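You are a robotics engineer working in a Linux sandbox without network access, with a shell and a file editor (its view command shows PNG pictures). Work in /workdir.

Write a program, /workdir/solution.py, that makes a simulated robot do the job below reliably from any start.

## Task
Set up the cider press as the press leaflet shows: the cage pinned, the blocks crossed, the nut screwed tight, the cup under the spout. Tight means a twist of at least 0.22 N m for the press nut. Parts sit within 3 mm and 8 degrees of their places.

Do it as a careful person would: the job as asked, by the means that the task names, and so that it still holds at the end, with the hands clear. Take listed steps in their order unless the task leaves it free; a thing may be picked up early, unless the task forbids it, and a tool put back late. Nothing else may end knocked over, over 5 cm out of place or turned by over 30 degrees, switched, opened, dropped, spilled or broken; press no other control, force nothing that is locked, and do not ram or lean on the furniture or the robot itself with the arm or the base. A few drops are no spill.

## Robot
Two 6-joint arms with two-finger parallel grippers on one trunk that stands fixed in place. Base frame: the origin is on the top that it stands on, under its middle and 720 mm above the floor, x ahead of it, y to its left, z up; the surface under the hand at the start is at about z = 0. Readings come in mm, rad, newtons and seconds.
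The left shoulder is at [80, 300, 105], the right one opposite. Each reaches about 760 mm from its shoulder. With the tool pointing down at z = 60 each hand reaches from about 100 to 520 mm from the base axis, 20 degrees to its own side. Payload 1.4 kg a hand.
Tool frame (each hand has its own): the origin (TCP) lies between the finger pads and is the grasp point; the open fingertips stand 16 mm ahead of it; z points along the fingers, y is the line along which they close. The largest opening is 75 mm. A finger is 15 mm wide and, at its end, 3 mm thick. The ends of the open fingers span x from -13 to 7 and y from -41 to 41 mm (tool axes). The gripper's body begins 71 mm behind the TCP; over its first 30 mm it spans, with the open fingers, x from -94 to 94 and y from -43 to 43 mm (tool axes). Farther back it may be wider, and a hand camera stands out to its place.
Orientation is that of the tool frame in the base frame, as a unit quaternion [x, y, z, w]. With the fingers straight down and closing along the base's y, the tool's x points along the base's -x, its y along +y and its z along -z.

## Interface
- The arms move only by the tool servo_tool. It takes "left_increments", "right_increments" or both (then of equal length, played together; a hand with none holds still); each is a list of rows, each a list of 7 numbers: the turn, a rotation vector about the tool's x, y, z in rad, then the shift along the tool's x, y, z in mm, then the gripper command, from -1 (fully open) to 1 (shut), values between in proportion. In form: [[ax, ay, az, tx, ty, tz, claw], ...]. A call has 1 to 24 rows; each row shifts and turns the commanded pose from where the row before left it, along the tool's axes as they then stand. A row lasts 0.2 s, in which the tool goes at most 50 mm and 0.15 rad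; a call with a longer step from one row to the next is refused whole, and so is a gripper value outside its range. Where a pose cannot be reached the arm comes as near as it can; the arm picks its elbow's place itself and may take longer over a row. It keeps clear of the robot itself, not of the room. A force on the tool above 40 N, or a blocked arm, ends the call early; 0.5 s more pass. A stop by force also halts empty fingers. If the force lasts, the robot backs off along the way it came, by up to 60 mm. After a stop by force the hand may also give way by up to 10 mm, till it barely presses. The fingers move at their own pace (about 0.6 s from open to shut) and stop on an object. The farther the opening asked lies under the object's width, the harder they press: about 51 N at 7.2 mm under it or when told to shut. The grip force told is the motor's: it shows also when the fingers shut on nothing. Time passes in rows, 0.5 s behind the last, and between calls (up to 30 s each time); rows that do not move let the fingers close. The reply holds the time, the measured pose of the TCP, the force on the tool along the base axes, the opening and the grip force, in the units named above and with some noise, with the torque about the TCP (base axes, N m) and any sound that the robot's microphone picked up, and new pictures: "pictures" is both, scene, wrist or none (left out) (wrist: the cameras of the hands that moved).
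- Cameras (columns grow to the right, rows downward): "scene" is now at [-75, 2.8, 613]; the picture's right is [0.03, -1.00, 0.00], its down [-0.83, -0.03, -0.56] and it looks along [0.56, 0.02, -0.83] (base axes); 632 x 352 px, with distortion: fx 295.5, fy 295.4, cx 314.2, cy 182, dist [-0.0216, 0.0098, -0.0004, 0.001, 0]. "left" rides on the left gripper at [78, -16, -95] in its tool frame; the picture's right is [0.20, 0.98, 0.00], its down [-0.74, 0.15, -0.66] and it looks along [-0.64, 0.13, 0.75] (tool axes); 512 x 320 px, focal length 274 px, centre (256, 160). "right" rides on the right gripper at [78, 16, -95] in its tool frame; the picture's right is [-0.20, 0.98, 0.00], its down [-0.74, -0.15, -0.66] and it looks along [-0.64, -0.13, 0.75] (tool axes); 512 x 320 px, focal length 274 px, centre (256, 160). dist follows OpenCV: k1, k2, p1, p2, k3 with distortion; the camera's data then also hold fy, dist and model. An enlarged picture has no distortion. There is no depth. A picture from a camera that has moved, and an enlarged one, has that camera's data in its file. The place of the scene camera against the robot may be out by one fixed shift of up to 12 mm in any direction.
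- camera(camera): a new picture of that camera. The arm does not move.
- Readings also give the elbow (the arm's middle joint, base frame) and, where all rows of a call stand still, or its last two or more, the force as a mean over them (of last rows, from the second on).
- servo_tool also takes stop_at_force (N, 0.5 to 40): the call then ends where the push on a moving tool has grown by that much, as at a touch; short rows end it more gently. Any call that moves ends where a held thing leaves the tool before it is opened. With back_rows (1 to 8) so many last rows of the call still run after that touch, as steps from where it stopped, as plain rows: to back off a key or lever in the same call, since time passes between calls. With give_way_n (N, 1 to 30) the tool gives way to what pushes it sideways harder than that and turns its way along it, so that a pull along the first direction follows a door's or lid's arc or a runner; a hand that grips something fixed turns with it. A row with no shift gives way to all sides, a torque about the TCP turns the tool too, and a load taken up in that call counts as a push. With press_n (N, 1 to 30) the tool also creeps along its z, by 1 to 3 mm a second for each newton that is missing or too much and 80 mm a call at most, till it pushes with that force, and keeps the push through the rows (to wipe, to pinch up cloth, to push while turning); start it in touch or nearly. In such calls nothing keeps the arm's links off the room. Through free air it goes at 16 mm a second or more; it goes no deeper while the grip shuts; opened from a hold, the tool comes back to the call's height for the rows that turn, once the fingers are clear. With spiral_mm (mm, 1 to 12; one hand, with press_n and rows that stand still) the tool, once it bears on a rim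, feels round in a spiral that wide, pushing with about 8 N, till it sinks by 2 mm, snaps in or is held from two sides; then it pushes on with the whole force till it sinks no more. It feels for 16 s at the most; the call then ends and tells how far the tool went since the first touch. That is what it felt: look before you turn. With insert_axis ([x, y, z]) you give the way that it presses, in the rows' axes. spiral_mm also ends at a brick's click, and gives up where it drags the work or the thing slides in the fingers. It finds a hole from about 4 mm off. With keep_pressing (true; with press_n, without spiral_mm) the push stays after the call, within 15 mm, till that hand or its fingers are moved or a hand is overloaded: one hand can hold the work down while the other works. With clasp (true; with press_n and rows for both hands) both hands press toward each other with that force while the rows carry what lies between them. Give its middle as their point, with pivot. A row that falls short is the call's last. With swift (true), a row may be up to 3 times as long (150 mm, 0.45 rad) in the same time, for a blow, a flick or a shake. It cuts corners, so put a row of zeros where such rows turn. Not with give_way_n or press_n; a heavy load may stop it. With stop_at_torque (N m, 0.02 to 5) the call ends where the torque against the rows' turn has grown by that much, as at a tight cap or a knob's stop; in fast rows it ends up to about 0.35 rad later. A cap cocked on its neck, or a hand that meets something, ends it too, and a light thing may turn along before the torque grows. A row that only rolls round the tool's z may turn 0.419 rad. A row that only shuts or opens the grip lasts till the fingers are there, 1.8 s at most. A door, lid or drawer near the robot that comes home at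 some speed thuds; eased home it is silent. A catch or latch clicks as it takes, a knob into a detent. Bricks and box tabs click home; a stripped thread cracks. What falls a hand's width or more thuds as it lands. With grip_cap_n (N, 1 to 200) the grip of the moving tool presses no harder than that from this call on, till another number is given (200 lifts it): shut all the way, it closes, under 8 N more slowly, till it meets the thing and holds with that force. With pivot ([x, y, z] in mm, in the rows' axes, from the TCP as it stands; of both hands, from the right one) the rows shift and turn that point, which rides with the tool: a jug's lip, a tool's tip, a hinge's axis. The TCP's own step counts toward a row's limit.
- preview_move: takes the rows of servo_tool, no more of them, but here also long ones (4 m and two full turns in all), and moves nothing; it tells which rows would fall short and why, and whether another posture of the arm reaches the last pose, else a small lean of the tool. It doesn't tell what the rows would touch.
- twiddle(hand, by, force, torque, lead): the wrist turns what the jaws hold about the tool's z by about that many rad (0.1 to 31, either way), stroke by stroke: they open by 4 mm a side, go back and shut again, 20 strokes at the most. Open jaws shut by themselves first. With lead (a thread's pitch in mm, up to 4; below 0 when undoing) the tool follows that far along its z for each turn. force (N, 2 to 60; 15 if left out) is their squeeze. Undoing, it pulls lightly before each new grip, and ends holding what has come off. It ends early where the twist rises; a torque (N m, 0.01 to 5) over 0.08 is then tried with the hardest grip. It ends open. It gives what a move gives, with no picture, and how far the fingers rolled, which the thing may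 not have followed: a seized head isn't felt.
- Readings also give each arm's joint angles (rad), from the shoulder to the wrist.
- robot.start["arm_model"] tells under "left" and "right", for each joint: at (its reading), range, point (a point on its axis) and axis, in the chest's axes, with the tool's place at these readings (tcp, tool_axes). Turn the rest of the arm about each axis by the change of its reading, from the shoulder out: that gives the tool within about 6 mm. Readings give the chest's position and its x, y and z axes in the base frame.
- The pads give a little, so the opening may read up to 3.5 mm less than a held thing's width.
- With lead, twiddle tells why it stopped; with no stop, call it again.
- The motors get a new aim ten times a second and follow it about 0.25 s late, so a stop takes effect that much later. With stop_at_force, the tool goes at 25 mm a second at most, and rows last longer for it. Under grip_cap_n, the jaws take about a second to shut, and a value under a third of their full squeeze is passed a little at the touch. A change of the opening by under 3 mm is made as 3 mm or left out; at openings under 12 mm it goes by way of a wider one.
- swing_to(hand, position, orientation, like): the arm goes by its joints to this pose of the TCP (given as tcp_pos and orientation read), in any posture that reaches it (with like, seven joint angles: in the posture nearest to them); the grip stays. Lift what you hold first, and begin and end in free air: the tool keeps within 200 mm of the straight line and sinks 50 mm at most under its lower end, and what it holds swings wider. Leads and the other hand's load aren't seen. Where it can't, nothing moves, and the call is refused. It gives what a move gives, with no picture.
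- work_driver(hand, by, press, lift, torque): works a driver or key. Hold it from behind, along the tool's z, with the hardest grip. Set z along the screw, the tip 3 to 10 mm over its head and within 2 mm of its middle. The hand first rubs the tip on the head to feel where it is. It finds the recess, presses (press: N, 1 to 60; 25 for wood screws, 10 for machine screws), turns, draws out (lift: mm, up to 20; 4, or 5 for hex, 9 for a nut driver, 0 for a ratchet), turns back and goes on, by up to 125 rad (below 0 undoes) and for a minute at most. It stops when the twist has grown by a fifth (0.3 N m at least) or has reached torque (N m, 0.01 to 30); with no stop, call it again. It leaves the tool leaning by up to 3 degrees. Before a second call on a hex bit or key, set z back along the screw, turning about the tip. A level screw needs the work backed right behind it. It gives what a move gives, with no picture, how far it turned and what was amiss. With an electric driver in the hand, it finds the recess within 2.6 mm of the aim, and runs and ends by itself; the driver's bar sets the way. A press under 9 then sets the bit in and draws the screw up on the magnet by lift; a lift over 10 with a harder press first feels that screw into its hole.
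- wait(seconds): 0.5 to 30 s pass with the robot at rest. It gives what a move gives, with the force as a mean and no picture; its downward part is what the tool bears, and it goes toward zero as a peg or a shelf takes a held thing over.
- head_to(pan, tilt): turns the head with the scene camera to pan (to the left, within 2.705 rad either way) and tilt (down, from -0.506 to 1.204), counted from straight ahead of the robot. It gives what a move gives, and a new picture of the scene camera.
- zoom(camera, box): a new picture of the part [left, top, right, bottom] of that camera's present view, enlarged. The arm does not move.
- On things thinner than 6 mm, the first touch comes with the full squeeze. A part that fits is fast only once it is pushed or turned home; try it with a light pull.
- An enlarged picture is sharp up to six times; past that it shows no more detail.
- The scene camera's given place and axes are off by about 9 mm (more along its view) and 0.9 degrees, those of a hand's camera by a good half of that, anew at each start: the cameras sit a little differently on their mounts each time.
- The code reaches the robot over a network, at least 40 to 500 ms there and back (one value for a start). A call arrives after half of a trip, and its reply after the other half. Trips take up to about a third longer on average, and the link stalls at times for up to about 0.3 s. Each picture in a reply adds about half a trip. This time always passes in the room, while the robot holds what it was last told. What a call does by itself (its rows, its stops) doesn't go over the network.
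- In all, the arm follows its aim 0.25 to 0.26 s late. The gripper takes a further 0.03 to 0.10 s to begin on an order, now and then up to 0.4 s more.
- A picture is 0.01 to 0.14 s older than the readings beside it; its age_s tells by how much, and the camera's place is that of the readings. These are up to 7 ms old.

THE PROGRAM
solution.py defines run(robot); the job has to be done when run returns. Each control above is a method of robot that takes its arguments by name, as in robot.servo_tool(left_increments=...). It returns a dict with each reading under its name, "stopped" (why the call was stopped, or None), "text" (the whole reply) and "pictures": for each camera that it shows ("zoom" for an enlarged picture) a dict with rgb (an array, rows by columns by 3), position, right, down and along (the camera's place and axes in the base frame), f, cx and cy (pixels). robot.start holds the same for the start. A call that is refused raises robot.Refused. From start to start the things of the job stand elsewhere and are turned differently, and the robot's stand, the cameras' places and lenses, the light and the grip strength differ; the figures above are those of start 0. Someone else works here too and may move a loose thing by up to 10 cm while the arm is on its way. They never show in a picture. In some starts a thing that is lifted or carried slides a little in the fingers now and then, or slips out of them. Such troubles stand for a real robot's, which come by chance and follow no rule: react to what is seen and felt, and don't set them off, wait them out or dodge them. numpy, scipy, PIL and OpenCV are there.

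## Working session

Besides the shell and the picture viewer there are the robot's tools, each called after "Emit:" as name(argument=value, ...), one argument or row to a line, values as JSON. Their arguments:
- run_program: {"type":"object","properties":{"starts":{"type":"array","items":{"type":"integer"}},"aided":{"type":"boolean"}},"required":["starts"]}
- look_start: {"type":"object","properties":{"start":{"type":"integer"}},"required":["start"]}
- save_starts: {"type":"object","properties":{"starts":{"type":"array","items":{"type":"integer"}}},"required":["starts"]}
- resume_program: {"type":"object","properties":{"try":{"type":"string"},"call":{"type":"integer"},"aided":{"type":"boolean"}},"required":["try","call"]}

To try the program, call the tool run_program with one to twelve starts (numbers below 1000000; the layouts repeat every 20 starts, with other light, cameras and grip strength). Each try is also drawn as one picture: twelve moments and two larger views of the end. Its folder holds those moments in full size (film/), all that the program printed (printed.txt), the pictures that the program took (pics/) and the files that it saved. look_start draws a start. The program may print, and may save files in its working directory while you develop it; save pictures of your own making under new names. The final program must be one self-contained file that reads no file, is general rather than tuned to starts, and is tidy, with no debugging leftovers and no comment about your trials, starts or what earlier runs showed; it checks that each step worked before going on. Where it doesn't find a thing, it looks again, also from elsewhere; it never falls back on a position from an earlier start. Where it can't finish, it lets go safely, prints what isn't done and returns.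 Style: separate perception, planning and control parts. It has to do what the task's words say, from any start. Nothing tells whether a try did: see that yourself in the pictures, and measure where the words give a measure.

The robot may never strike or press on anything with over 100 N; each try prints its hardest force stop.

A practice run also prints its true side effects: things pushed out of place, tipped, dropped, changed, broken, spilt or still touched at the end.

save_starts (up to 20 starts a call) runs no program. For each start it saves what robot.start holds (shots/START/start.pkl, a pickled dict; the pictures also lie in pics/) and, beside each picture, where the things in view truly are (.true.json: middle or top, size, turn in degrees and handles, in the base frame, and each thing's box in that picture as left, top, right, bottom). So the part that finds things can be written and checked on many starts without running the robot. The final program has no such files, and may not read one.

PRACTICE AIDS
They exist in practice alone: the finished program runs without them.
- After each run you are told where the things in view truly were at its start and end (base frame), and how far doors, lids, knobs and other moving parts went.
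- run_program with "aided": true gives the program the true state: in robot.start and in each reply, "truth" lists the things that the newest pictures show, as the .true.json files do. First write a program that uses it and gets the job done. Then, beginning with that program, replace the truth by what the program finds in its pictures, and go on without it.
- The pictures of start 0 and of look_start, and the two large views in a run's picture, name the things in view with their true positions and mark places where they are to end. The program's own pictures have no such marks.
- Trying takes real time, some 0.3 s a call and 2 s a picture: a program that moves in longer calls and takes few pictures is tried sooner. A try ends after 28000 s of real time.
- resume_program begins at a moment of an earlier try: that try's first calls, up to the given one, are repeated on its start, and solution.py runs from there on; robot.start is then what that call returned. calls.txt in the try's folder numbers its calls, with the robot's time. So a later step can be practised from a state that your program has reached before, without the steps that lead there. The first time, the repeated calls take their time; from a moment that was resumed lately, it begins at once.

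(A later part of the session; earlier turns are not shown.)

Emit:
run_program(
  starts=[146,147,148,149,150,151,152,153,154,155,156,157],
)

```text
start 146: the program ran to its end; ended at 910 s after 729 calls; force stops 0; side effects: none; picture: runs/027_start146/film.png
truly, at the start (base frame, mm): low-eyed cage half middle [345.0, 411.0, 53.0], turned -99.0 degrees; high-eyed cage half middle [327.0, 295.0, 53.0], turned -99.0 degrees; locking pin middle [198.0, 218.0, 45.0], turned -99.0 degrees; half-moon lid middle [204.0, -490.0, 26.0], turned -27.0 degrees; locking pin middle [252.0, 210.0, 45.0], turned -99.0 degrees; half-moon lid middle [345.0, -462.0, 26.0], turned 33.0 degrees; pressing block middle [201.0, -326.0, 20.0], turned 138.0 degrees; pressing block middle [287.0, -303.0, 21.0], turned -92.0 degrees; pressing block middle [339.0, -304.0, 21.0], turned -92.0 degrees; pressing block middle [391.0, -306.0, 21.0], turned -92.0 degrees; thrust plate middle [478.0, -78.0, 6.0], turned -178.0 degrees; thrust washer middle [495.0, 89.0, 5.0], turned -152.0 degrees; tasting cup middle [131.0, 170.0, 19.0], turned 155.0 degrees; press nut middle [461.0, -443.0, 23.0], turned -92.0 degrees; cage board middle [309.0, 312.0, 22.0], turned -99.0 degrees; block board middle [348.0, -389.0, 9.0], turned -92.0 degrees
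truly, at the end (base frame, mm): low-eyed cage half middle [293.0, -72.0, 93.0], turned -90.0 degrees; high-eyed cage half middle [292.0, -139.0, 93.0], turned -90.0 degrees; locking pin middle [378.0, -106.0, 120.0], turned -160.0 degrees; half-moon lid middle [261.0, -105.0, 124.0], turned 90.0 degrees; locking pin middle [206.0, -105.0, 120.0], turned -176.0 degrees; half-moon lid middle [326.0, -105.0, 123.0], turned -91.0 degrees; pressing block middle [323.0, -105.0, 153.0], turned 92.0 degrees; pressing block middle [260.0, -106.0, 153.0], turned -88.0 degrees; pressing block middle [293.0, -137.0, 131.0], turned 178.0 degrees; pressing block middle [291.0, -73.0, 131.0], turned -180.0 degrees; thrust plate middle [292.0, -105.0, 170.0], turned 92.0 degrees; thrust washer middle [292.0, -105.0, 181.0], turned -91.0 degrees; tasting cup middle [152.0, -104.0, 19.0], turned -53.0 degrees; press nut middle [292.0, -105.0, 199.0], turned -40.0 degrees; cider press middle [280.0, -105.0, 104.0], turned -90.0 degrees; cage board middle [309.0, 312.0, 22.0], turned -99.0 degrees
The press is set up.

start 147: the program ran to its end; ended at 1210 s after 744 calls; force stops 0; side effects: none; picture: runs/027_start147/film.png
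truly, at the start (base frame, mm): low-eyed cage half middle [310.0, 436.0, 49.0], turned -50.0 degrees; high-eyed cage half middle [364.0, 254.0, 53.0], turned -85.0 degrees; locking pin middle [257.0, 149.0, 45.0], turned -85.0 degrees; half-moon lid middle [297.0, -462.0, 26.0], turned -90.0 degrees; locking pin middle [312.0, 153.0, 45.0], turned -85.0 degrees; half-moon lid middle [392.0, -462.0, 26.0], turned -90.0 degrees; pressing block middle [127.0, -427.0, 11.0], turned -134.0 degrees; pressing block middle [209.0, -304.0, 20.0], turned -28.0 degrees; pressing block middle [345.0, -321.0, 21.0], turned -90.0 degrees; pressing block middle [397.0, -321.0, 21.0], turned -90.0 degrees; thrust plate middle [543.0, -104.0, 6.0], turned -79.0 degrees; thrust washer middle [270.0, -10.0, 5.0], turned 45.0 degrees; tasting cup middle [451.0, 7.0, 19.0], turned -98.0 degrees; press nut middle [471.0, -456.0, 23.0], turned -90.0 degrees; cage board middle [343.0, 266.0, 22.0], turned -85.0 degrees; block board middle [356.0, -406.0, 9.0], turned -90.0 degrees
truly, at the end (base frame, mm): low-eyed cage half middle [292.0, -122.0, 93.0], turned -91.0 degrees; high-eyed cage half middle [291.0, -188.0, 93.0], turned -91.0 degrees; locking pin middle [378.0, -156.0, 120.0], turned -142.0 degrees; half-moon lid middle [259.0, -155.0, 124.0], turned 90.0 degrees; locking pin middle [205.0, -154.0, 120.0], turned -102.0 degrees; half-moon lid middle [325.0, -154.0, 123.0], turned -89.0 degrees; pressing block middle [292.0, -186.0, 131.0], turned 0.0 degrees; pressing block middle [324.0, -156.0, 153.0], turned -90.0 degrees; pressing block middle [259.0, -155.0, 153.0], turned -90.0 degrees; pressing block middle [291.0, -123.0, 131.0], turned 179.0 degrees; thrust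 plate middle [293.0, -155.0, 170.0], turned -89.0 degrees; thrust washer middle [292.0, -156.0, 181.0], turned 153.0 degrees; tasting cup middle [152.0, -155.0, 19.0], turned 112.0 degrees; press nut middle [292.0, -155.0, 199.0], turned -20.0 degrees; cider press middle [280.0, -155.0, 104.0], turned -90.0 degrees; cage board middle [343.0, 266.0, 22.0], turned -85.0 degrees
Trouble: the fingers did not get to the cup.
The press is set up.

start 148: the program ran to its end; ended at 1549 s after 802 calls; force stops 0; side effects: press washer is still touched; picture: runs/027_start148/film.png
truly, at the start (base frame, mm): low-eyed cage half middle [589.0, 38.0, 43.0], turned 130.0 degrees; high-eyed cage half middle [329.0, 260.0, 53.0], turned -89.0 degrees; locking pin middle [215.0, 162.0, 45.0], turned -89.0 degrees; half-moon lid middle [222.0, -512.0, 26.0], turned 85.0 degrees; locking pin middle [270.0, 163.0, 45.0], turned -89.0 degrees; half-moon lid middle [371.0, -487.0, 26.0], turned -90.0 degrees; pressing block middle [271.0, -346.0, 21.0], turned -90.0 degrees; pressing block middle [323.0, -346.0, 21.0], turned -90.0 degrees; pressing block middle [375.0, -346.0, 21.0], turned -90.0 degrees; thrust plate middle [444.0, -346.0, 23.0], turned 0.0 degrees; thrust washer middle [180.0, 272.0, 14.0], turned -155.0 degrees; tasting cup middle [154.0, 112.0, 19.0], turned 125.0 degrees; press nut middle [449.0, -480.0, 23.0], turned -90.0 degrees; cage board middle [308.0, 273.0, 22.0], turned -89.0 degrees; cider press middle [280.0, -155.0, 104.0], turned -90.0 degrees; block board middle [334.0, -431.0, 9.0], turned -90.0 degrees
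truly, at the end (base frame, mm): low-eyed cage half middle [293.0, -122.0, 93.0], turned -91.0 degrees; high-eyed cage half middle [292.0, -189.0, 93.0], turned -91.0 degrees; locking pin middle [379.0, -156.0, 120.0], turned -150.0 degrees; half-moon lid middle [260.0, -155.0, 123.0], turned 90.0 degrees; locking pin middle [206.0, -154.0, 120.0], turned -121.0 degrees; half-moon lid middle [324.0, -155.0, 123.0], turned -90.0 degrees; pressing block middle [290.0, -187.0, 131.0], turned 0.0 degrees; pressing block middle [325.0, -155.0, 153.0], turned -90.0 degrees; pressing block middle [292.0, -122.0, 131.0], turned 0.0 degrees; pressing block middle [260.0, -155.0, 153.0], turned 90.0 degrees; thrust plate middle [293.0, -155.0, 170.0], turned 90.0 degrees; thrust washer middle [378.0, 325.0, 402.0], turned -62.0 degrees; tasting cup middle [154.0, 112.0, 19.0], turned 125.0 degrees; press nut middle [449.0, -480.0, 23.0], turned -90.0 degrees; cider press middle [280.0, -155.0, 104.0], turned -90.0 degrees; cage board middle [309.0, 273.0, 22.0], turned -89.0 degrees
Trouble: the washer does not show before the fingers.
Trouble: there is no room for the fingers at the washer.
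Trouble: there is no free route.
Trouble: the washer did not follow the finger.
Trouble: no washer is found within reach.
Trouble: no washer is found within reach.
Trouble: no washer is found within reach.
Trouble: no washer is found within reach.
Trouble: the washer is not where it was.
Not done: the washer, the press nut, the cup.

start 149: the program ran to its end; ended at 1115 s after 791 calls; force stops 0; side effects: none; picture: runs/027_start149/film.png
truly, at the start (base frame, mm): low-eyed cage half middle [387.0, 423.0, 49.0], turned -123.0 degrees; high-eyed cage half middle [371.0, 259.0, 53.0], turned -91.0 degrees; locking pin middle [254.0, 165.0, 45.0], turned -91.0 degrees; half-moon lid middle [194.0, -464.0, 23.0], turned -114.0 degrees; locking pin middle [309.0, 164.0, 45.0], turned -91.0 degrees; half-moon lid middle [392.0, -462.0, 26.0], turned -90.0 degrees; pressing block middle [199.0, -331.0, 17.0], turned -69.0 degrees; pressing block middle [293.0, -321.0, 21.0], turned -90.0 degrees; pressing block middle [345.0, -321.0, 21.0], turned -90.0 degrees; pressing block middle [397.0, -321.0, 21.0], turned -90.0 degrees; thrust plate middle [466.0, -321.0, 23.0], turned 0.0 degrees; thrust washer middle [518.0, 26.0, 5.0], turned -1.0 degrees; tasting cup middle [489.0, -129.0, 19.0], turned -131.0 degrees; press nut middle [471.0, -456.0, 23.0], turned -90.0 degrees; cage board middle [352.0, 273.0, 22.0], turned -91.0 degrees; block board middle [356.0, -406.0, 9.0], turned -90.0 degrees
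truly, at the end (base frame, mm): low-eyed cage half middle [292.0, -122.0, 93.0], turned -90.0 degrees; high-eyed cage half middle [293.0, -188.0, 93.0], turned -90.0 degrees; locking pin middle [379.0, -155.0, 120.0], turned -138.0 degrees; half-moon lid middle [259.0, -155.0, 124.0], turned 90.0 degrees; locking pin middle [206.0, -155.0, 120.0], turned -122.0 degrees; half-moon lid middle [323.0, -155.0, 123.0], turned -90.0 degrees; pressing block middle [291.0, -123.0, 131.0], turned -1.0 degrees; pressing block middle [323.0, -155.0, 153.0], turned -90.0 degrees; pressing block middle [259.0, -155.0, 153.0], turned -89.0 degrees; pressing block middle [291.0, -187.0, 131.0], turned 0.0 degrees; thrust plate middle [293.0, -155.0, 170.0], turned 90.0 degrees; thrust washer middle [293.0, -155.0, 181.0], turned -30.0 degrees; tasting cup middle [151.0, -154.0, 19.0], turned -120.0 degrees; press nut middle [292.0, -155.0, 199.0], turned -20.0 degrees; cider press middle [280.0, -155.0, 104.0], turned -90.0 degrees; cage board middle [352.0, 273.0, 22.0], turned -91.0 degrees
The press is set up.

start 150: the program ran to its end; ended at 995 s after 745 calls; force stops 0; side effects: none; picture: runs/027_start150/film.png
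truly, at the start (base frame, mm): low-eyed cage half middle [329.0, 424.0, 50.0], turned 9.0 degrees; high-eyed cage half middle [365.0, 257.0, 53.0], turned -90.0 degrees; locking pin middle [250.0, 160.0, 45.0], turned -90.0 degrees; half-moon lid middle [189.0, -451.0, 21.0], turned 49.0 degrees; locking pin middle [305.0, 160.0, 45.0], turned -90.0 degrees; half-moon lid middle [392.0, -462.0, 26.0], turned -90.0 degrees; pressing block middle [241.0, -321.0, 21.0], turned -90.0 degrees; pressing block middle [288.0, -332.0, 21.0], turned 86.0 degrees; pressing block middle [345.0, -321.0, 21.0], turned -90.0 degrees; pressing block middle [397.0, -321.0, 21.0], turned -90.0 degrees; thrust plate middle [547.0, -133.0, 6.0], turned -150.0 degrees; thrust washer middle [546.0, 29.0, 5.0], turned -62.0 degrees; tasting cup middle [430.0, 397.0, 29.0], turned 29.0 degrees; press nut middle [471.0, -456.0, 23.0], turned -90.0 degrees; cage board middle [345.0, 270.0, 22.0], turned -90.0 degrees; block board middle [356.0, -406.0, 9.0], turned -90.0 degrees
truly, at the end (base frame, mm): low-eyed cage half middle [292.0, -121.0, 93.0], turned -90.0 degrees; high-eyed cage half middle [292.0, -188.0, 93.0], turned -90.0 degrees; locking pin middle [378.0, -155.0, 120.0], turned -120.0 degrees; half-moon lid middle [324.0, -155.0, 124.0], turned -90.0 degrees; locking pin middle [205.0, -155.0, 120.0], turned -120.0 degrees; half-moon lid middle [260.0, -157.0, 123.0], turned 89.0 degrees; pressing block middle [260.0, -156.0, 153.0], turned -90.0 degrees; pressing block middle [323.0, -155.0, 153.0], turned 90.0 degrees; pressing block middle [292.0, -188.0, 131.0], turned -1.0 degrees; pressing block middle [291.0, -124.0, 131.0], turned 179.0 degrees; thrust plate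 middle [292.0, -156.0, 170.0], turned -90.0 degrees; thrust washer middle [292.0, -155.0, 181.0], turned -95.0 degrees; tasting cup middle [154.0, -155.0, 19.0], turned 10.0 degrees; press nut middle [292.0, -155.0, 199.0], turned -28.0 degrees; cider press middle [280.0, -155.0, 104.0], turned -90.0 degrees; cage board middle [345.0, 270.0, 22.0], turned -90.0 degrees
The press is set up.

start 151: the program ran to its end; ended at 1154 s after 748 calls; force stops 0; side effects: none; picture: runs/027_start151/film.png
truly, at the start (base frame, mm): low-eyed cage half middle [310.0, 478.0, 49.0], turned -23.0 degrees; high-eyed cage half middle [365.0, 307.0, 53.0], turned -90.0 degrees; locking pin middle [250.0, 210.0, 45.0], turned -90.0 degrees; half-moon lid middle [185.0, -443.0, 21.0], turned 100.0 degrees; locking pin middle [305.0, 210.0, 45.0], turned -90.0 degrees; half-moon lid middle [346.0, -414.0, 26.0], turned 30.0 degrees; pressing block middle [191.0, -282.0, 11.0], turned 91.0 degrees; pressing block middle [293.0, -271.0, 21.0], turned -90.0 degrees; pressing block middle [345.0, -271.0, 21.0], turned -90.0 degrees; pressing block middle [397.0, -271.0, 21.0], turned -90.0 degrees; thrust plate middle [526.0, -91.0, 6.0], turned -48.0 degrees; thrust washer middle [176.0, 125.0, 5.0], turned 83.0 degrees; tasting cup middle [467.0, 66.0, 19.0], turned 41.0 degrees; press nut middle [471.0, -406.0, 23.0], turned -90.0 degrees; cage board middle [345.0, 320.0, 22.0], turned -90.0 degrees; block board middle [356.0, -356.0, 9.0], turned -90.0 degrees
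truly, at the end (base frame, mm): low-eyed cage half middle [292.0, -71.0, 93.0], turned -90.0 degrees; high-eyed cage half middle [292.0, -138.0, 93.0], turned -90.0 degrees; locking pin middle [378.0, -105.0, 120.0], turned -152.0 degrees; half-moon lid middle [261.0, -105.0, 123.0], turned 90.0 degrees; locking pin middle [205.0, -104.0, 120.0], turned -137.0 degrees; half-moon lid middle [323.0, -105.0, 123.0], turned -90.0 degrees; pressing block middle [260.0, -105.0, 153.0], turned 91.0 degrees; pressing block middle [323.0, -105.0, 153.0], turned -90.0 degrees; pressing block middle [291.0, -137.0, 131.0], turned 180.0 degrees; pressing block middle [290.0, -72.0, 131.0], turned 180.0 degrees; thrust plate middle [293.0, -104.0, 170.0], turned -89.0 degrees; thrust washer middle [292.0, -105.0, 181.0], turned 40.0 degrees; tasting cup middle [152.0, -106.0, 19.0], turned 43.0 degrees; press nut middle [292.0, -105.0, 199.0], turned -37.0 degrees; cider press middle [280.0, -105.0, 104.0], turned -90.0 degrees; cage board middle [345.0, 320.0, 22.0], turned -90.0 degrees
Trouble: the plate is not where it was.
The press is set up.

start 152: the program ran to its end; ended at 1032 s after 751 calls; force stops 0; side effects: none; picture: runs/027_start152/film.png
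truly, at the start (base frame, mm): low-eyed cage half middle [471.0, 433.0, 49.0], turned 5.0 degrees; high-eyed cage half middle [365.0, 257.0, 53.0], turned -90.0 degrees; locking pin middle [250.0, 160.0, 45.0], turned -90.0 degrees; half-moon lid middle [213.0, -477.0, 26.0], turned 76.0 degrees; locking pin middle [305.0, 160.0, 45.0], turned -90.0 degrees; half-moon lid middle [389.0, -465.0, 26.0], turned -91.0 degrees; pressing block middle [209.0, -330.0, 20.0], turned 20.0 degrees; pressing block middle [291.0, -323.0, 21.0], turned -91.0 degrees; pressing block middle [343.0, -324.0, 21.0], turned -91.0 degrees; pressing block middle [395.0, -324.0, 21.0], turned -91.0 degrees; thrust plate middle [506.0, -151.0, 6.0], turned -118.0 degrees; thrust washer middle [229.0, 313.0, 15.0], turned 87.0 degrees; tasting cup middle [181.0, 159.0, 19.0], turned 125.0 degrees; press nut middle [451.0, -485.0, 23.0], turned -91.0 degrees; cage board middle [345.0, 270.0, 22.0], turned -90.0 degrees; block board middle [353.0, -409.0, 9.0], turned -91.0 degrees
truly, at the end (base frame, mm): low-eyed cage half middle [292.0, -122.0, 93.0], turned -90.0 degrees; high-eyed cage half middle [292.0, -188.0, 93.0], turned -90.0 degrees; locking pin middle [378.0, -155.0, 120.0], turned -149.0 degrees; half-moon lid middle [324.0, -155.0, 124.0], turned -90.0 degrees; locking pin middle [206.0, -155.0, 120.0], turned -119.0 degrees; half-moon lid middle [260.0, -154.0, 123.0], turned 90.0 degrees; pressing block middle [260.0, -156.0, 153.0], turned 91.0 degrees; pressing block middle [324.0, -155.0, 153.0], turned -90.0 degrees; pressing block middle [292.0, -187.0, 131.0], turned -178.0 degrees; pressing block middle [291.0, -123.0, 131.0], turned 179.0 degrees; thrust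 plate middle [293.0, -156.0, 170.0], turned -90.0 degrees; thrust washer middle [291.0, -155.0, 181.0], turned 55.0 degrees; tasting cup middle [152.0, -154.0, 19.0], turned 65.0 degrees; press nut middle [292.0, -155.0, 199.0], turned -23.0 degrees; cider press middle [280.0, -155.0, 104.0], turned -90.0 degrees; cage board middle [345.0, 270.0, 22.0], turned -90.0 degrees
The press is set up.

start 153: the program ran to its end; ended at 1077 s after 820 calls; force stops 0; side effects: none; picture: runs/027_start153/film.png
truly, at the start (base frame, mm): low-eyed cage half middle [371.0, 456.0, 48.0], turned -60.0 degrees; high-eyed cage half middle [340.0, 253.0, 53.0], turned -94.0 degrees; locking pin middle [219.0, 164.0, 45.0], turned -94.0 degrees; half-moon lid middle [220.0, -453.0, 26.0], turned -143.0 degrees; locking pin middle [274.0, 160.0, 45.0], turned -94.0 degrees; half-moon lid middle [373.0, -471.0, 26.0], turned -90.0 degrees; pressing block middle [222.0, -330.0, 21.0], turned -90.0 degrees; pressing block middle [274.0, -330.0, 21.0], turned -90.0 degrees; pressing block middle [326.0, -330.0, 21.0], turned -90.0 degrees; pressing block middle [378.0, -330.0, 21.0], turned -90.0 degrees; thrust plate middle [527.0, -152.0, 6.0], turned 48.0 degrees; thrust washer middle [443.0, 126.0, 13.0], turned -167.0 degrees; tasting cup middle [521.0, 212.0, 19.0], turned -151.0 degrees; press nut middle [451.0, -466.0, 23.0], turned -90.0 degrees; cage board middle [321.0, 268.0, 22.0], turned -94.0 degrees; block board middle [336.0, -415.0, 9.0], turned -90.0 degrees
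truly, at the end (base frame, mm): low-eyed cage half middle [292.0, -121.0, 93.0], turned -90.0 degrees; high-eyed cage half middle [291.0, -188.0, 93.0], turned -90.0 degrees; locking pin middle [378.0, -155.0, 120.0], turned -154.0 degrees; half-moon lid middle [324.0, -155.0, 123.0], turned -90.0 degrees; locking pin middle [205.0, -154.0, 120.0], turned -106.0 degrees; half-moon lid middle [260.0, -154.0, 123.0], turned 90.0 degrees; pressing block middle [290.0, -123.0, 131.0], turned 180.0 degrees; pressing block middle [325.0, -155.0, 153.0], turned -90.0 degrees; pressing block middle [261.0, -155.0, 153.0], turned -89.0 degrees; pressing block middle [292.0, -187.0, 131.0], turned -1.0 degrees; thrust plate middle [293.0, -156.0, 170.0], turned 90.0 degrees; thrust washer middle [293.0, -155.0, 181.0], turned 152.0 degrees; tasting cup middle [154.0, -155.0, 19.0], turned -152.0 degrees; press nut middle [292.0, -155.0, 199.0], turned -14.0 degrees; cider press middle [280.0, -155.0, 104.0], turned -90.0 degrees; cage board middle [321.0, 268.0, 22.0], turned -94.0 degrees
Trouble: the washer slipped out of the fingers.
Trouble: the nut slipped out of the fingers.
The press is set up.

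start 154: the program ran to its end; ended at 1247 s after 744 calls; force stops 0; side effects: none; picture: runs/027_start154/film.png
truly, at the start (base frame, mm): low-eyed cage half middle [353.0, 473.0, 47.0], turned -52.0 degrees; high-eyed cage half middle [365.0, 257.0, 53.0], turned -90.0 degrees; locking pin middle [250.0, 160.0, 45.0], turned -90.0 degrees; half-moon lid middle [234.0, -456.0, 26.0], turned -140.0 degrees; locking pin middle [305.0, 160.0, 45.0], turned -90.0 degrees; half-moon lid middle [377.0, -476.0, 26.0], turned -89.0 degrees; pressing block middle [201.0, -342.0, 21.0], turned -18.0 degrees; pressing block middle [275.0, -325.0, 21.0], turned -84.0 degrees; pressing block middle [329.0, -336.0, 21.0], turned -89.0 degrees; pressing block middle [381.0, -335.0, 21.0], turned -89.0 degrees; thrust plate middle [570.0, -149.0, 6.0], turned -25.0 degrees; thrust washer middle [224.0, 314.0, 15.0], turned -152.0 degrees; tasting cup middle [529.0, 73.0, 19.0], turned 142.0 degrees; press nut middle [456.0, -470.0, 23.0], turned -89.0 degrees; cage board middle [345.0, 270.0, 22.0], turned -90.0 degrees; block board middle [340.0, -421.0, 9.0], turned -89.0 degrees
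truly, at the end (base frame, mm): low-eyed cage half middle [293.0, -122.0, 93.0], turned -90.0 degrees; high-eyed cage half middle [293.0, -189.0, 93.0], turned -90.0 degrees; locking pin middle [379.0, -156.0, 120.0], turned -135.0 degrees; half-moon lid middle [325.0, -154.0, 124.0], turned -90.0 degrees; locking pin middle [206.0, -155.0, 120.0], turned -121.0 degrees; half-moon lid middle [261.0, -156.0, 123.0], turned 90.0 degrees; pressing block middle [259.0, -154.0, 153.0], turned -90.0 degrees; pressing block middle [323.0, -154.0, 153.0], turned -91.0 degrees; pressing block middle [291.0, -188.0, 131.0], turned 0.0 degrees; pressing block middle [292.0, -122.0, 131.0], turned 0.0 degrees; thrust plate middle [292.0, -156.0, 170.0], turned -90.0 degrees; thrust washer middle [291.0, -155.0, 181.0], turned -150.0 degrees; tasting cup middle [153.0, -154.0, 19.0], turned 156.0 degrees; press nut middle [292.0, -155.0, 199.0], turned -26.0 degrees; cider press middle [280.0, -155.0, 104.0], turned -90.0 degrees; cage board middle [345.0, 270.0, 22.0], turned -90.0 degrees
The press is set up.

start 155: the program ran to its end; ended at 1206 s after 948 calls; force stops 0; side effects: none; picture: runs/027_start155/film.png
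truly, at the start (base frame, mm): low-eyed cage half middle [410.0, 426.0, 48.0], turned -90.0 degrees; high-eyed cage half middle [335.0, 262.0, 53.0], turned -97.0 degrees; locking pin middle [209.0, 181.0, 45.0], turned -97.0 degrees; locking pin middle [264.0, 174.0, 45.0], turned -97.0 degrees; half-moon lid middle [384.0, -480.0, 26.0], turned -88.0 degrees; pressing block middle [451.0, -172.0, 11.0], turned -3.0 degrees; pressing block middle [170.0, -455.0, 16.0], turned 28.0 degrees; pressing block middle [333.0, -340.0, 21.0], turned -88.0 degrees; pressing block middle [385.0, -338.0, 21.0], turned -88.0 degrees; thrust plate middle [543.0, -165.0, 6.0], turned -167.0 degrees; thrust washer middle [203.0, 332.0, 15.0], turned 59.0 degrees; tasting cup middle [458.0, 116.0, 19.0], turned -126.0 degrees; press nut middle [462.0, -471.0, 23.0], turned -88.0 degrees; cage board middle [317.0, 278.0, 22.0], turned -97.0 degrees; block board middle [346.0, -425.0, 9.0], turned -88.0 degrees; cider press middle [280.0, -155.0, 104.0], turned -90.0 degrees
truly, at the end (base frame, mm): low-eyed cage half middle [292.0, -122.0, 93.0], turned -90.0 degrees; high-eyed cage half middle [292.0, -189.0, 93.0], turned -90.0 degrees; locking pin middle [379.0, -156.0, 120.0], turned -157.0 degrees; half-moon lid middle [324.0, -155.0, 123.0], turned -90.0 degrees; locking pin middle [206.0, -155.0, 120.0], turned -111.0 degrees; half-moon lid middle [260.0, -155.0, 123.0], turned 90.0 degrees; pressing block middle [291.0, -124.0, 131.0], turned -1.0 degrees; pressing block middle [325.0, -155.0, 153.0], turned -90.0 degrees; pressing block middle [260.0, -155.0, 153.0], turned 91.0 degrees; pressing block middle [291.0, -188.0, 131.0], turned -1.0 degrees; thrust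 plate middle [293.0, -155.0, 170.0], turned -90.0 degrees; thrust washer middle [293.0, -155.0, 181.0], turned -61.0 degrees; tasting cup middle [154.0, -155.0, 19.0], turned -123.0 degrees; press nut middle [292.0, -155.0, 199.0], turned -31.0 degrees; cider press middle [280.0, -155.0, 104.0], turned -90.0 degrees; cage board middle [317.0, 278.0, 22.0], turned -97.0 degrees
Trouble: there is no free route.
The press is set up.

start 156: the program ran to its end; ended at 1079 s after 695 calls; force stops 0; side effects: none; picture: runs/027_start156/film.png
truly, at the start (base frame, mm): low-eyed cage half middle [290.0, 464.0, 53.0], turned 85.0 degrees; high-eyed cage half middle [346.0, 319.0, 53.0], turned -89.0 degrees; locking pin middle [233.0, 221.0, 45.0], turned -89.0 degrees; half-moon lid middle [274.0, -428.0, 26.0], turned -97.0 degrees; locking pin middle [287.0, 222.0, 45.0], turned -89.0 degrees; half-moon lid middle [368.0, -440.0, 26.0], turned -97.0 degrees; pressing block middle [257.0, -259.0, 21.0], turned -139.0 degrees; pressing block middle [170.0, -382.0, 11.0], turned 86.0 degrees; pressing block middle [338.0, -294.0, 21.0], turned -97.0 degrees; pressing block middle [390.0, -300.0, 21.0], turned -97.0 degrees; thrust plate middle [456.0, -242.0, 16.0], turned -12.0 degrees; thrust washer middle [137.0, 121.0, 5.0], turned -97.0 degrees; tasting cup middle [530.0, 232.0, 19.0], turned 64.0 degrees; press nut middle [447.0, -443.0, 23.0], turned -97.0 degrees; cage board middle [325.0, 332.0, 22.0], turned -89.0 degrees; block board middle [339.0, -380.0, 9.0], turned -97.0 degrees
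truly, at the end (base frame, mm): low-eyed cage half middle [292.0, -72.0, 93.0], turned -90.0 degrees; high-eyed cage half middle [292.0, -139.0, 93.0], turned -90.0 degrees; locking pin middle [378.0, -105.0, 120.0], turned -147.0 degrees; half-moon lid middle [260.0, -105.0, 123.0], turned 90.0 degrees; locking pin middle [205.0, -105.0, 120.0], turned -135.0 degrees; half-moon lid middle [324.0, -105.0, 123.0], turned -90.0 degrees; pressing block middle [291.0, -72.0, 131.0], turned 179.0 degrees; pressing block middle [261.0, -105.0, 153.0], turned -90.0 degrees; pressing block middle [324.0, -104.0, 153.0], turned -90.0 degrees; pressing block middle [291.0, -138.0, 131.0], turned 179.0 degrees; thrust plate middle [292.0, -105.0, 170.0], turned -90.0 degrees; thrust washer middle [293.0, -105.0, 181.0], turned -169.0 degrees; tasting cup middle [153.0, -104.0, 19.0], turned 77.0 degrees; press nut middle [292.0, -105.0, 199.0], turned 3.0 degrees; cider press middle [280.0, -105.0, 104.0], turned -90.0 degrees; cage board middle [325.0, 332.0, 22.0], turned -89.0 degrees
The press is set up.

start 157: the program ran to its end; ended at 1325 s after 807 calls; force stops 0; side effects: none; picture: runs/027_start157/film.png
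truly, at the start (base frame, mm): low-eyed cage half middle [403.0, 463.0, 49.0], turned -136.0 degrees; high-eyed cage half middle [373.0, 270.0, 53.0], turned -92.0 degrees; locking pin middle [255.0, 177.0, 45.0], turned -92.0 degrees; half-moon lid middle [173.0, -485.0, 22.0], turned 179.0 degrees; locking pin middle [310.0, 175.0, 45.0], turned -92.0 degrees; half-moon lid middle [334.0, -484.0, 26.0], turned 83.0 degrees; pressing block middle [223.0, -336.0, 21.0], turned -88.0 degrees; pressing block middle [275.0, -335.0, 21.0], turned -88.0 degrees; pressing block middle [327.0, -333.0, 21.0], turned -88.0 degrees; pressing block middle [379.0, -332.0, 21.0], turned -88.0 degrees; thrust plate middle [448.0, -329.0, 23.0], turned 2.0 degrees; thrust washer middle [441.0, 18.0, 5.0], turned 58.0 degrees; tasting cup middle [162.0, 129.0, 19.0], turned 85.0 degrees; press nut middle [457.0, -464.0, 23.0], turned -88.0 degrees; cage board middle [354.0, 284.0, 22.0], turned -92.0 degrees; block board middle [341.0, -418.0, 9.0], turned -88.0 degrees
truly, at the end (base frame, mm): low-eyed cage half middle [292.0, -122.0, 93.0], turned -90.0 degrees; high-eyed cage half middle [292.0, -189.0, 93.0], turned -90.0 degrees; locking pin middle [378.0, -156.0, 120.0], turned -135.0 degrees; half-moon lid middle [260.0, -154.0, 124.0], turned 91.0 degrees; locking pin middle [205.0, -155.0, 120.0], turned -135.0 degrees; half-moon lid middle [323.0, -156.0, 123.0], turned -90.0 degrees; pressing block middle [292.0, -123.0, 131.0], turned -1.0 degrees; pressing block middle [325.0, -156.0, 153.0], turned -91.0 degrees; pressing block middle [261.0, -154.0, 153.0], turned -90.0 degrees; pressing block middle [290.0, -188.0, 131.0], turned 0.0 degrees; thrust plate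 middle [293.0, -155.0, 170.0], turned 90.0 degrees; thrust washer middle [293.0, -155.0, 181.0], turned 70.0 degrees; tasting cup middle [152.0, -155.0, 19.0], turned -110.0 degrees; press nut middle [292.0, -155.0, 199.0], turned -22.0 degrees; cider press middle [280.0, -155.0, 104.0], turned -90.0 degrees; cage board middle [354.0, 284.0, 22.0], turned -92.0 degrees
The press is set up.
```

```bash
cd /workdir; cmp solution.py tmp/solution_clean_027.py && echo same; wc -l solution.py; ls runs | tail -15; ls runs/027_start148; cat runs/027_start148/printed.txt | tail -40
```

```text
same
3140 solution.py
026_start143
026_start144
026_start145
027_start146
027_start147
027_start148
027_start149
027_start150
027_start151
027_start152
027_start153
027_start154
027_start155
027_start156
027_start157
calls.txt
film
film.png
pics
printed.txt
solution.py
Trouble: the washer does not show before the fingers.
Trouble: there is no room for the fingers at the washer.
Trouble: there is no free route.
Trouble: the washer did not follow the finger.
Trouble: no washer is found within reach.
Trouble: no washer is found within reach.
Trouble: no washer is found within reach.
Trouble: no washer is found within reach.
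Trouble: the washer is not where it was.
Not done: the washer, the press nut, the cup.
```

View /workdir/runs/027_start148/film.png

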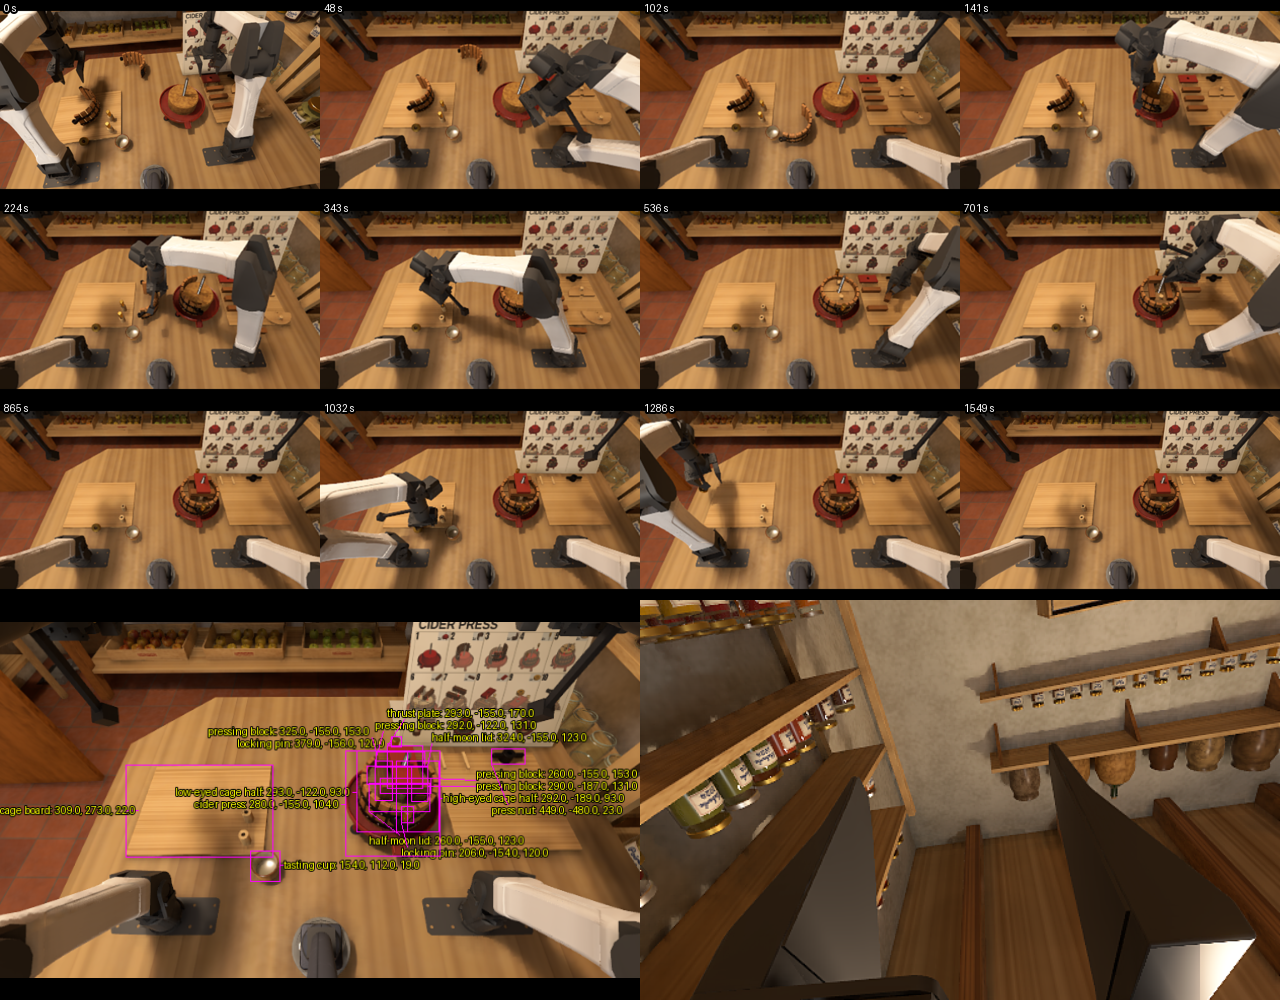

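```bash
cd /workdir; ls runs/027_start148/pics | grep png | tail -60 | tr '\n' ' '; echo; wc -l runs/027_start148/calls.txt; awk '{print substr($0,1,170)}' runs/027_start148/calls.txt | tail -260 | head -140
```

```text
761_right.png 763_right.png 766_left.png 769_left.png 772_zoom.png 773_zoom.png 774_zoom.png 775_zoom.png 777_zoom.png 778_zoom.png 779_zoom.png 780_zoom.png 781_zoom.png 782_zoom.png 783_zoom.png 784_zoom.png 785_zoom.png 786_zoom.png 787_zoom.png 789_right.png 792_right.png 794_right.png 798_left.png 802_right.png 804_right.png 806_right.png 810_left.png 813_left.png 816_zoom.png 817_zoom.png 818_zoom.png 819_zoom.png 820_zoom.png 821_zoom.png 822_zoom.png 823_zoom.png 824_zoom.png 825_zoom.png 826_zoom.png 827_zoom.png 828_zoom.png 829_zoom.png 830_zoom.png 832_right.png 834_right.png 836_right.png 839_right.png 843_left.png 848_right.png 850_right.png 853_left.png 856_left.png 859_zoom.png 860_zoom.png 861_zoom.png 862_zoom.png 863_zoom.png 864_zoom.png 865_zoom.png 866_zoom.png 
802 runs/027_start148/calls.txt
543 955.2 s servo_tool
544 958.4 s servo_tool
545 958.9 s camera
546 959.7 s zoom
547 978.3 s servo_tool
548 982.5 s servo_tool
549 983.0 s zoom
550 983.7 s zoom
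551 984.5 s zoom
552 985.2 s zoom
553 986.0 s zoom
554 986.7 s zoom
555 987.5 s zoom
556 988.5 s zoom
557 991.9 s zoom
558 992.7 s zoom
559 993.4 s zoom
560 994.2 s zoom
561 995.0 s zoom
562 995.8 s zoom
563 996.5 s zoom
564 1002.2 s servo_tool
565 1002.7 s camera
566 1011.8 s servo_tool
567 1017.4 s servo_tool
568 1020.5 s servo_tool
569 1021.0 s camera
570 1021.8 s zoom
571 1023.5 s servo_tool
572 1024.8 s servo_tool
573 1027.2 s servo_tool
574 1028.6 s servo_tool
575 1032.0 s servo_tool
576 1033.4 s servo_tool
577 1036.6 s servo_tool
578 1037.2 s camera
579 1038.0 s zoom
580 1045.2 s servo_tool
581 1045.7 s camera
582 1046.5 s zoom
583 1049.2 s servo_tool
584 1050.4 s servo_tool
585 1051.7 s servo_tool
586 1055.1 s servo_tool
587 1056.6 s servo_tool
588 1059.9 s servo_tool
589 1060.5 s camera
590 1061.3 s zoom
591 1063.8 s servo_tool
592 1068.5 s servo_tool
593 1069.0 s zoom
594 1069.8 s zoom
595 1070.5 s zoom
596 1071.2 s zoom
597 1072.0 s zoom
598 1072.8 s zoom
599 1073.5 s zoom
600 1075.3 s zoom
601 1076.9 s zoom
602 1077.7 s zoom
603 1078.4 s zoom
604 1079.2 s zoom
605 1080.0 s zoom
606 1080.7 s zoom
607 1081.5 s zoom
608 1086.8 s servo_tool
609 1087.3 s camera
610 1092.1 s servo_tool
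611 1092.7 s camera
612 1097.0 s servo_tool
613 1097.5 s camera
614 1103.2 s servo_tool
615 1108.4 s servo_tool
616 1109.9 s servo_tool
617 1110.4 s camera
618 1116.3 s servo_tool
619 1117.5 s servo_tool
620 1122.1 s servo_tool
621 1122.6 s camera
622 1128.1 s servo_tool
623 1128.7 s camera
624 1133.8 s servo_tool
625 1134.3 s camera
626 1138.9 s servo_tool
627 1139.4 s camera
628 1143.2 s servo_tool
629 1143.7 s camera
630 1157.8 s servo_tool
631 1162.3 s servo_tool
632 1162.8 s zoom
633 1163.5 s zoom
634 1164.3 s zoom
635 1165.1 s zoom
636 1165.9 s zoom
637 1166.7 s zoom
638 1167.4 s zoom
639 1168.5 s zoom
640 1170.0 s zoom
641 1170.7 s zoom
642 1171.5 s zoom
643 1172.3 s zoom
644 1173.0 s zoom
645 1173.8 s zoom
646 1174.5 s zoom
647 1180.1 s servo_tool
648 1180.6 s camera
649 1185.4 s servo_tool
650 1190.9 s servo_tool
651 1192.5 s servo_tool
652 1193.0 s camera
653 1198.8 s servo_tool
654 1200.4 s servo_tool
655 1204.0 s servo_tool
656 1204.6 s camera
657 1208.9 s servo_tool
658 1209.4 s camera
659 1214.9 s servo_tool
660 1220.4 s servo_tool
661 1220.9 s camera
662 1226.8 s servo_tool
663 1231.3 s servo_tool
664 1231.8 s camera
665 1237.7 s servo_tool
666 1238.3 s camera
667 1243.4 s servo_tool
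668 1244.0 s camera
669 1250.1 s servo_tool
670 1250.6 s camera
671 1264.5 s servo_tool
672 1268.8 s servo_tool
673 1269.4 s zoom
674 1270.1 s zoom
675 1270.9 s zoom
676 1271.6 s zoom
677 1272.4 s zoom
678 1273.2 s zoom
679 1273.9 s zoom
680 1275.5 s zoom
681 1277.0 s zoom
682 1277.8 s zoom
```

```bash
cd /workdir; grep -n "def drag" -A75 solution.py | head -150; grep -n "drag(" solution.py
```

```text
2149:    def drag(self, thing):
2150-        """How a fingertip brings a thing that no grip reaches within reach: the hand, its pose, its shift and the thing's
2151-        pose after that. None if there is no way."""
2152-        obstacles, slides = {hand: self.obstacles(hand, [thing]) for hand in SIDE}, self.slides(thing)
2153-
2154-        @functools.lru_cache(None)
2155-        def pointers(n):
2156-            return sorted(self.pointers(thing, slides[n][0], unit(slides[n][1])), key=lambda found: self.reluctance(*found))
2157-
2158-        @functools.lru_cache(None)
2159-        def grip_cost(n):
2160-            return min(cheapest([self.spot_site(thing, slides[n][2])], self.choices(thing), 4), default=[np.inf])[0]
2161-
2162-        demands = (6, 1.2), (2, 2.5), (self.least_room, 4)
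2163-        for (least, limit), (n, (_, shift, after)) in itertools.product(demands, enumerate(slides)):
2164-            for hand, T in pointers(n) if grip_cost(n) < limit else ():
2165-                way = [shifted(T, s) for s in (0 * UP, 20 * UP, shift / 2, shift, shift + 20 * UP)]
2166-                if self.passable(hand, way, 0, obstacles[hand], least):
2167-                    return hand, T, shift, after
2168-
2169-    # ---- turning the nut
2170-
2171-    def stir(self, nut):
2172-        """The hand and the tool's orientation with which a fingertip can go round the nut."""
2173-        T, found = self.world.pose(nut), []
2174-        for hand, turn, lean in itertools.product(SIDE, (0, 0.3, -0.3, 0.6, -0.6), (0.45, 0.55, 0.7)):
2175-            R = pointing(hand, T[:3, 3], turn, lean)[:3, :3]
2176-            tools = [shifted(stirring(T, R, a), z * UP) for a in np.arange(8) * np.pi / 4 for z in (0, 30)]
2177-            found.append((max(self.effort(hand, tool) for tool in tools) + 3 * lean + 0.3 * turn ** 2, hand, R, tools))
2178-        for _, hand, R, tools in sorted(found, key=lambda f: f[0]):
2179-            if self.passable(hand, tools, 0, self.obstacles(hand, [nut])):
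2180-                return hand, R
2181-        raise Trouble("no finger can go round the nut")
2182-
2183-    def stroke(self, nut):
2184-        """How to take the nut by its hub so as to turn it farthest clockwise, and how far that is."""
2185-        pick, step, found = self.pick_site(nut, [24 * UP]), 0.15, []
2186-        for hand, grip in self.choices(nut):
2187-            room_to_slip = grip.width == HUB and grip.tool[0, 1] < 0.1
2188-            for cost, index in pick.reach(hand, grip) if room_to_slip else ():
2189-                tools = (pick.poses[index] @ pose(R=rz(-step * n)) @ grip.tool for n in range(1, 23))
2190-                easy = itertools.takewhile(lambda T: max(self.effort(hand, shifted(T, z * UP)) for z in (0, 28)) < 0.8, tools)
2191-                found.append((cost + grip.cost + 0.8 * self.parked(hand), hand, grip, index, list(easy)))
2192-        best = (np.inf, None, 0.0)
2193-        for cost, hand, grip, index, tools in sorted(found, key=lambda f: f[0] - 2 * step * len(f[4])):
2194-            if cost - 2 * step * len(tools) < best[0] and pick.clearance(hand, grip, pick.poses[index]) > 1:
2195-                free = list(itertools.takewhile(lambda T: self.passable(
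2196-                    hand, [T, shifted(T, 28 * UP)], grip.opening(PICK_ROOM), pick.obstacles[hand]), tools))
2197-                if len(free) > 1 and cost - 2 * step * len(free) < best[0]:
2198-                    best = (cost - 2 * step * len(free), (hand, grip, pick.spins[index]), step * len(free))
2199-        if best[1] is None:
2200-            raise Trouble("no grip can turn the nut")
2201-        return (*best[1], best[2])
2202-
2203-    # ---- moving through free air
2204-
2205-    def exposure(self, hand, q, load):
2206-        """By how much a load is higher than it should be carried so near the table's edge."""
2207-        T = forward(hand, q) @ self.world.filter.value[load]
2208-        height = min(apply(T, load.shape.hull)[:, 2].min(), 150)
2209-        return max(height - 0.6 * self.world.table_room(apply(T, load.shape.centre)), 0)
2210-
2211-    def vias(self, hand, q, load):
2212-        """The postures by which an arm may leave or reach this one, each with the length of its detour."""
2213-        found = [(height, raised(hand, q, height)) for height in (0, 30, 60, 100, 150, 220)]
2214-        found += [(40 + 400 * angle, swung(q, angle)) for angle in (0.2, 0.4, 0.7, 1.2)]
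2215-        tool = forward(hand, q)
2216-        if load and self.world.table_room(tool[:3, 3]) < 230:
2217-            inward = unit((self.world.table - tool)[:3, 3] * [1, 1, 0])
2218-            for length, height in itertools.product((70, 140), (5, 35, 70)):
2219-                posture = inverse(hand, shifted(tool, length * inward + height * UP))
2220-                found += [(height, posture)] if joint_room(posture) > 0.1 else []
2221-        return found
2222-
2223-    def route(self, hand, goal, load=None):
2224-        """The postures by which an arm gets to a goal posture, each with its share of the wanted room."""
--
2615:    def drag(self, thing, hand, tool, shift, after):
2616-        """Slides a thing along the table with a fingertip, toward the pose that it is to have after that."""
2617-        world, arms, planned = self.world, self.arms, self.world.centre(thing)
2618-        arms.set_gap(hand, 0)
2619-        self.approach(hand, shifted(tool, 20 * UP), tool)
2620-        if not self.watcher.inspect(hand, thing) or norm(world.centre(thing) - planned) > 14:
2621-            self.fail(hand, tool, f"the {thing.kind.name} is not where it was")
2622-        tool = shifted(tool, world.centre(thing) - planned)
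2623-        arms.settle(hand, shifted(tool, 20 * UP), 1.0, 25)
2624-        arms.glide(hand, [tool], SLOW)
2625-        arms.settle(hand, tool, 0.8)
2626-        first = world.tool(hand)
2627-        arms.glide(hand, [shifted(first, s - TIP_DIP * UP) for s in (0 * UP, shift)], SLOW, stop_at_force=TOUCH)
2628-        T, gone = world.pose(thing), (world.tool(hand) - first)[:3, 3] * [1, 1, 0]
2629-        world.turn_frame(thing, inv(T) @ (shifted(after, gone - shift) if norm(gone) > 0.6 * norm(shift) else shifted(T, gone)))
2630-        world.loosen(thing, 5, 0.2)
2631-        arms.glide(hand, [shifted(world.tool(hand), -3 * unit(shift))], SLOW)
2632-        self.back_off(hand, shifted(world.tool(hand), 30 * UP))
2633-        if not self.watcher.inspect(hand, thing):
2634-            self.fail(hand, tool, f"the {thing.kind.name} did not follow the finger")
2635-
2636-    # ---- putting
2637-
2638-    def carrying(self, site, spin, shift):
2639-        """The tool's pose that has the load at a site but for a shift, by the latest estimate."""
2640-        return shifted(site.goal() @ spin, shift) @ self.arms.grip(site.thing.hand).tool
2641-
2642-    def align(self, site, target, within, free):
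2643-        """Looks and corrects until the load is at a target, which moves with the estimate. Tells whether it got there.
2644-        Unless it is in free air, a load that has tipped in the fingers has caught on something."""
2645-        thing, hand = site.thing, site.thing.hand
2646-        held = self.arms.grip(hand).tool
2647-        for _ in range(3):
2648-            self.watcher.inspect(hand, thing, site.landmarks)
2649-            small = self.arms.miss(hand, target()) < within + 1.2
2650-            caught = not free and tilt(self.arms.grip(hand).tool @ inv(held)) > MOST_TIPPING
2651-            if caught or not self.arms.settle(hand, target(), within, 40 if free else 10):
2652-                return False
2653-            if small:
2654-                break
2655-        return True
2656-
2657-    def descend(self, site, spin, way, surely):
2658-        """Carries the load along a way to a site. Gives the tool's poses at the points that it has reached."""
2659-        hand, trail = site.thing.hand, []
2660-        for n, shift in enumerate(way):
2661-            target = functools.partial(self.carrying, site, spin, shift)
2662-            precise = n > 0 and norm(shift[:2]) < 14 and (n < 2 or shift[2] < 17)
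2663-            if n > 0 and self.arms.glide(hand, [target()], SLOW, stop_at_force=TOUCH):
2664-                break
2665-            if not self.align(site, target, 0.85 if precise else 1.6, free=n == 0):
2666-                break
2667-            if surely:
2668-                self.check_load(site, site.goal() @ spin)
2669-            trail.append(self.world.tool(hand))
2670-        return trail
2671-
2672-    def land(self, site, spin, exactly):
2673-        """Sets the load on its ground. Pushed along there it would drag that too, so it is put right by small hops.
2674-        Tells whether it is down."""
2675-        world, arms, thing, hand = self.world, self.arms, site.thing, site.thing.hand
2676-        target = functools.partial(self.carrying, site, spin, site.way[-1] * [1, 1, 0] + 0.3 * UP)
2677-        arms.glide(hand, [target()], SLOW, stop_at_force=TOUCH)
2678-        for n in range(3):
2679-            arms.hand_over(hand)
2680-            self.watcher.inspect(hand, thing, site.landmarks)
2681-            if arms.above(hand, target()) > 1.6:
2682-                arms.glide(hand, [shifted(world.tool(hand), -min(arms.above(hand, target()), 6) * UP)], SLOW, bear=False)
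2683-            if arms.above(hand, target()) > 3.2 or arms.miss(hand, target(), 0) > 7:
2684-                return False
2685-            if not exactly or arms.miss(hand, target(), 0) < 1.1 + 0.25 * n:
2686-                break
2687-            level = shifted(target(), arms.above(hand, target()) * UP)
2149:    def drag(self, thing):
2615:    def drag(self, thing, hand, tool, shift, after):
2998:            if how := self.planner.drag(thing):
2999:                return self.skills.drag(thing, *how)
```

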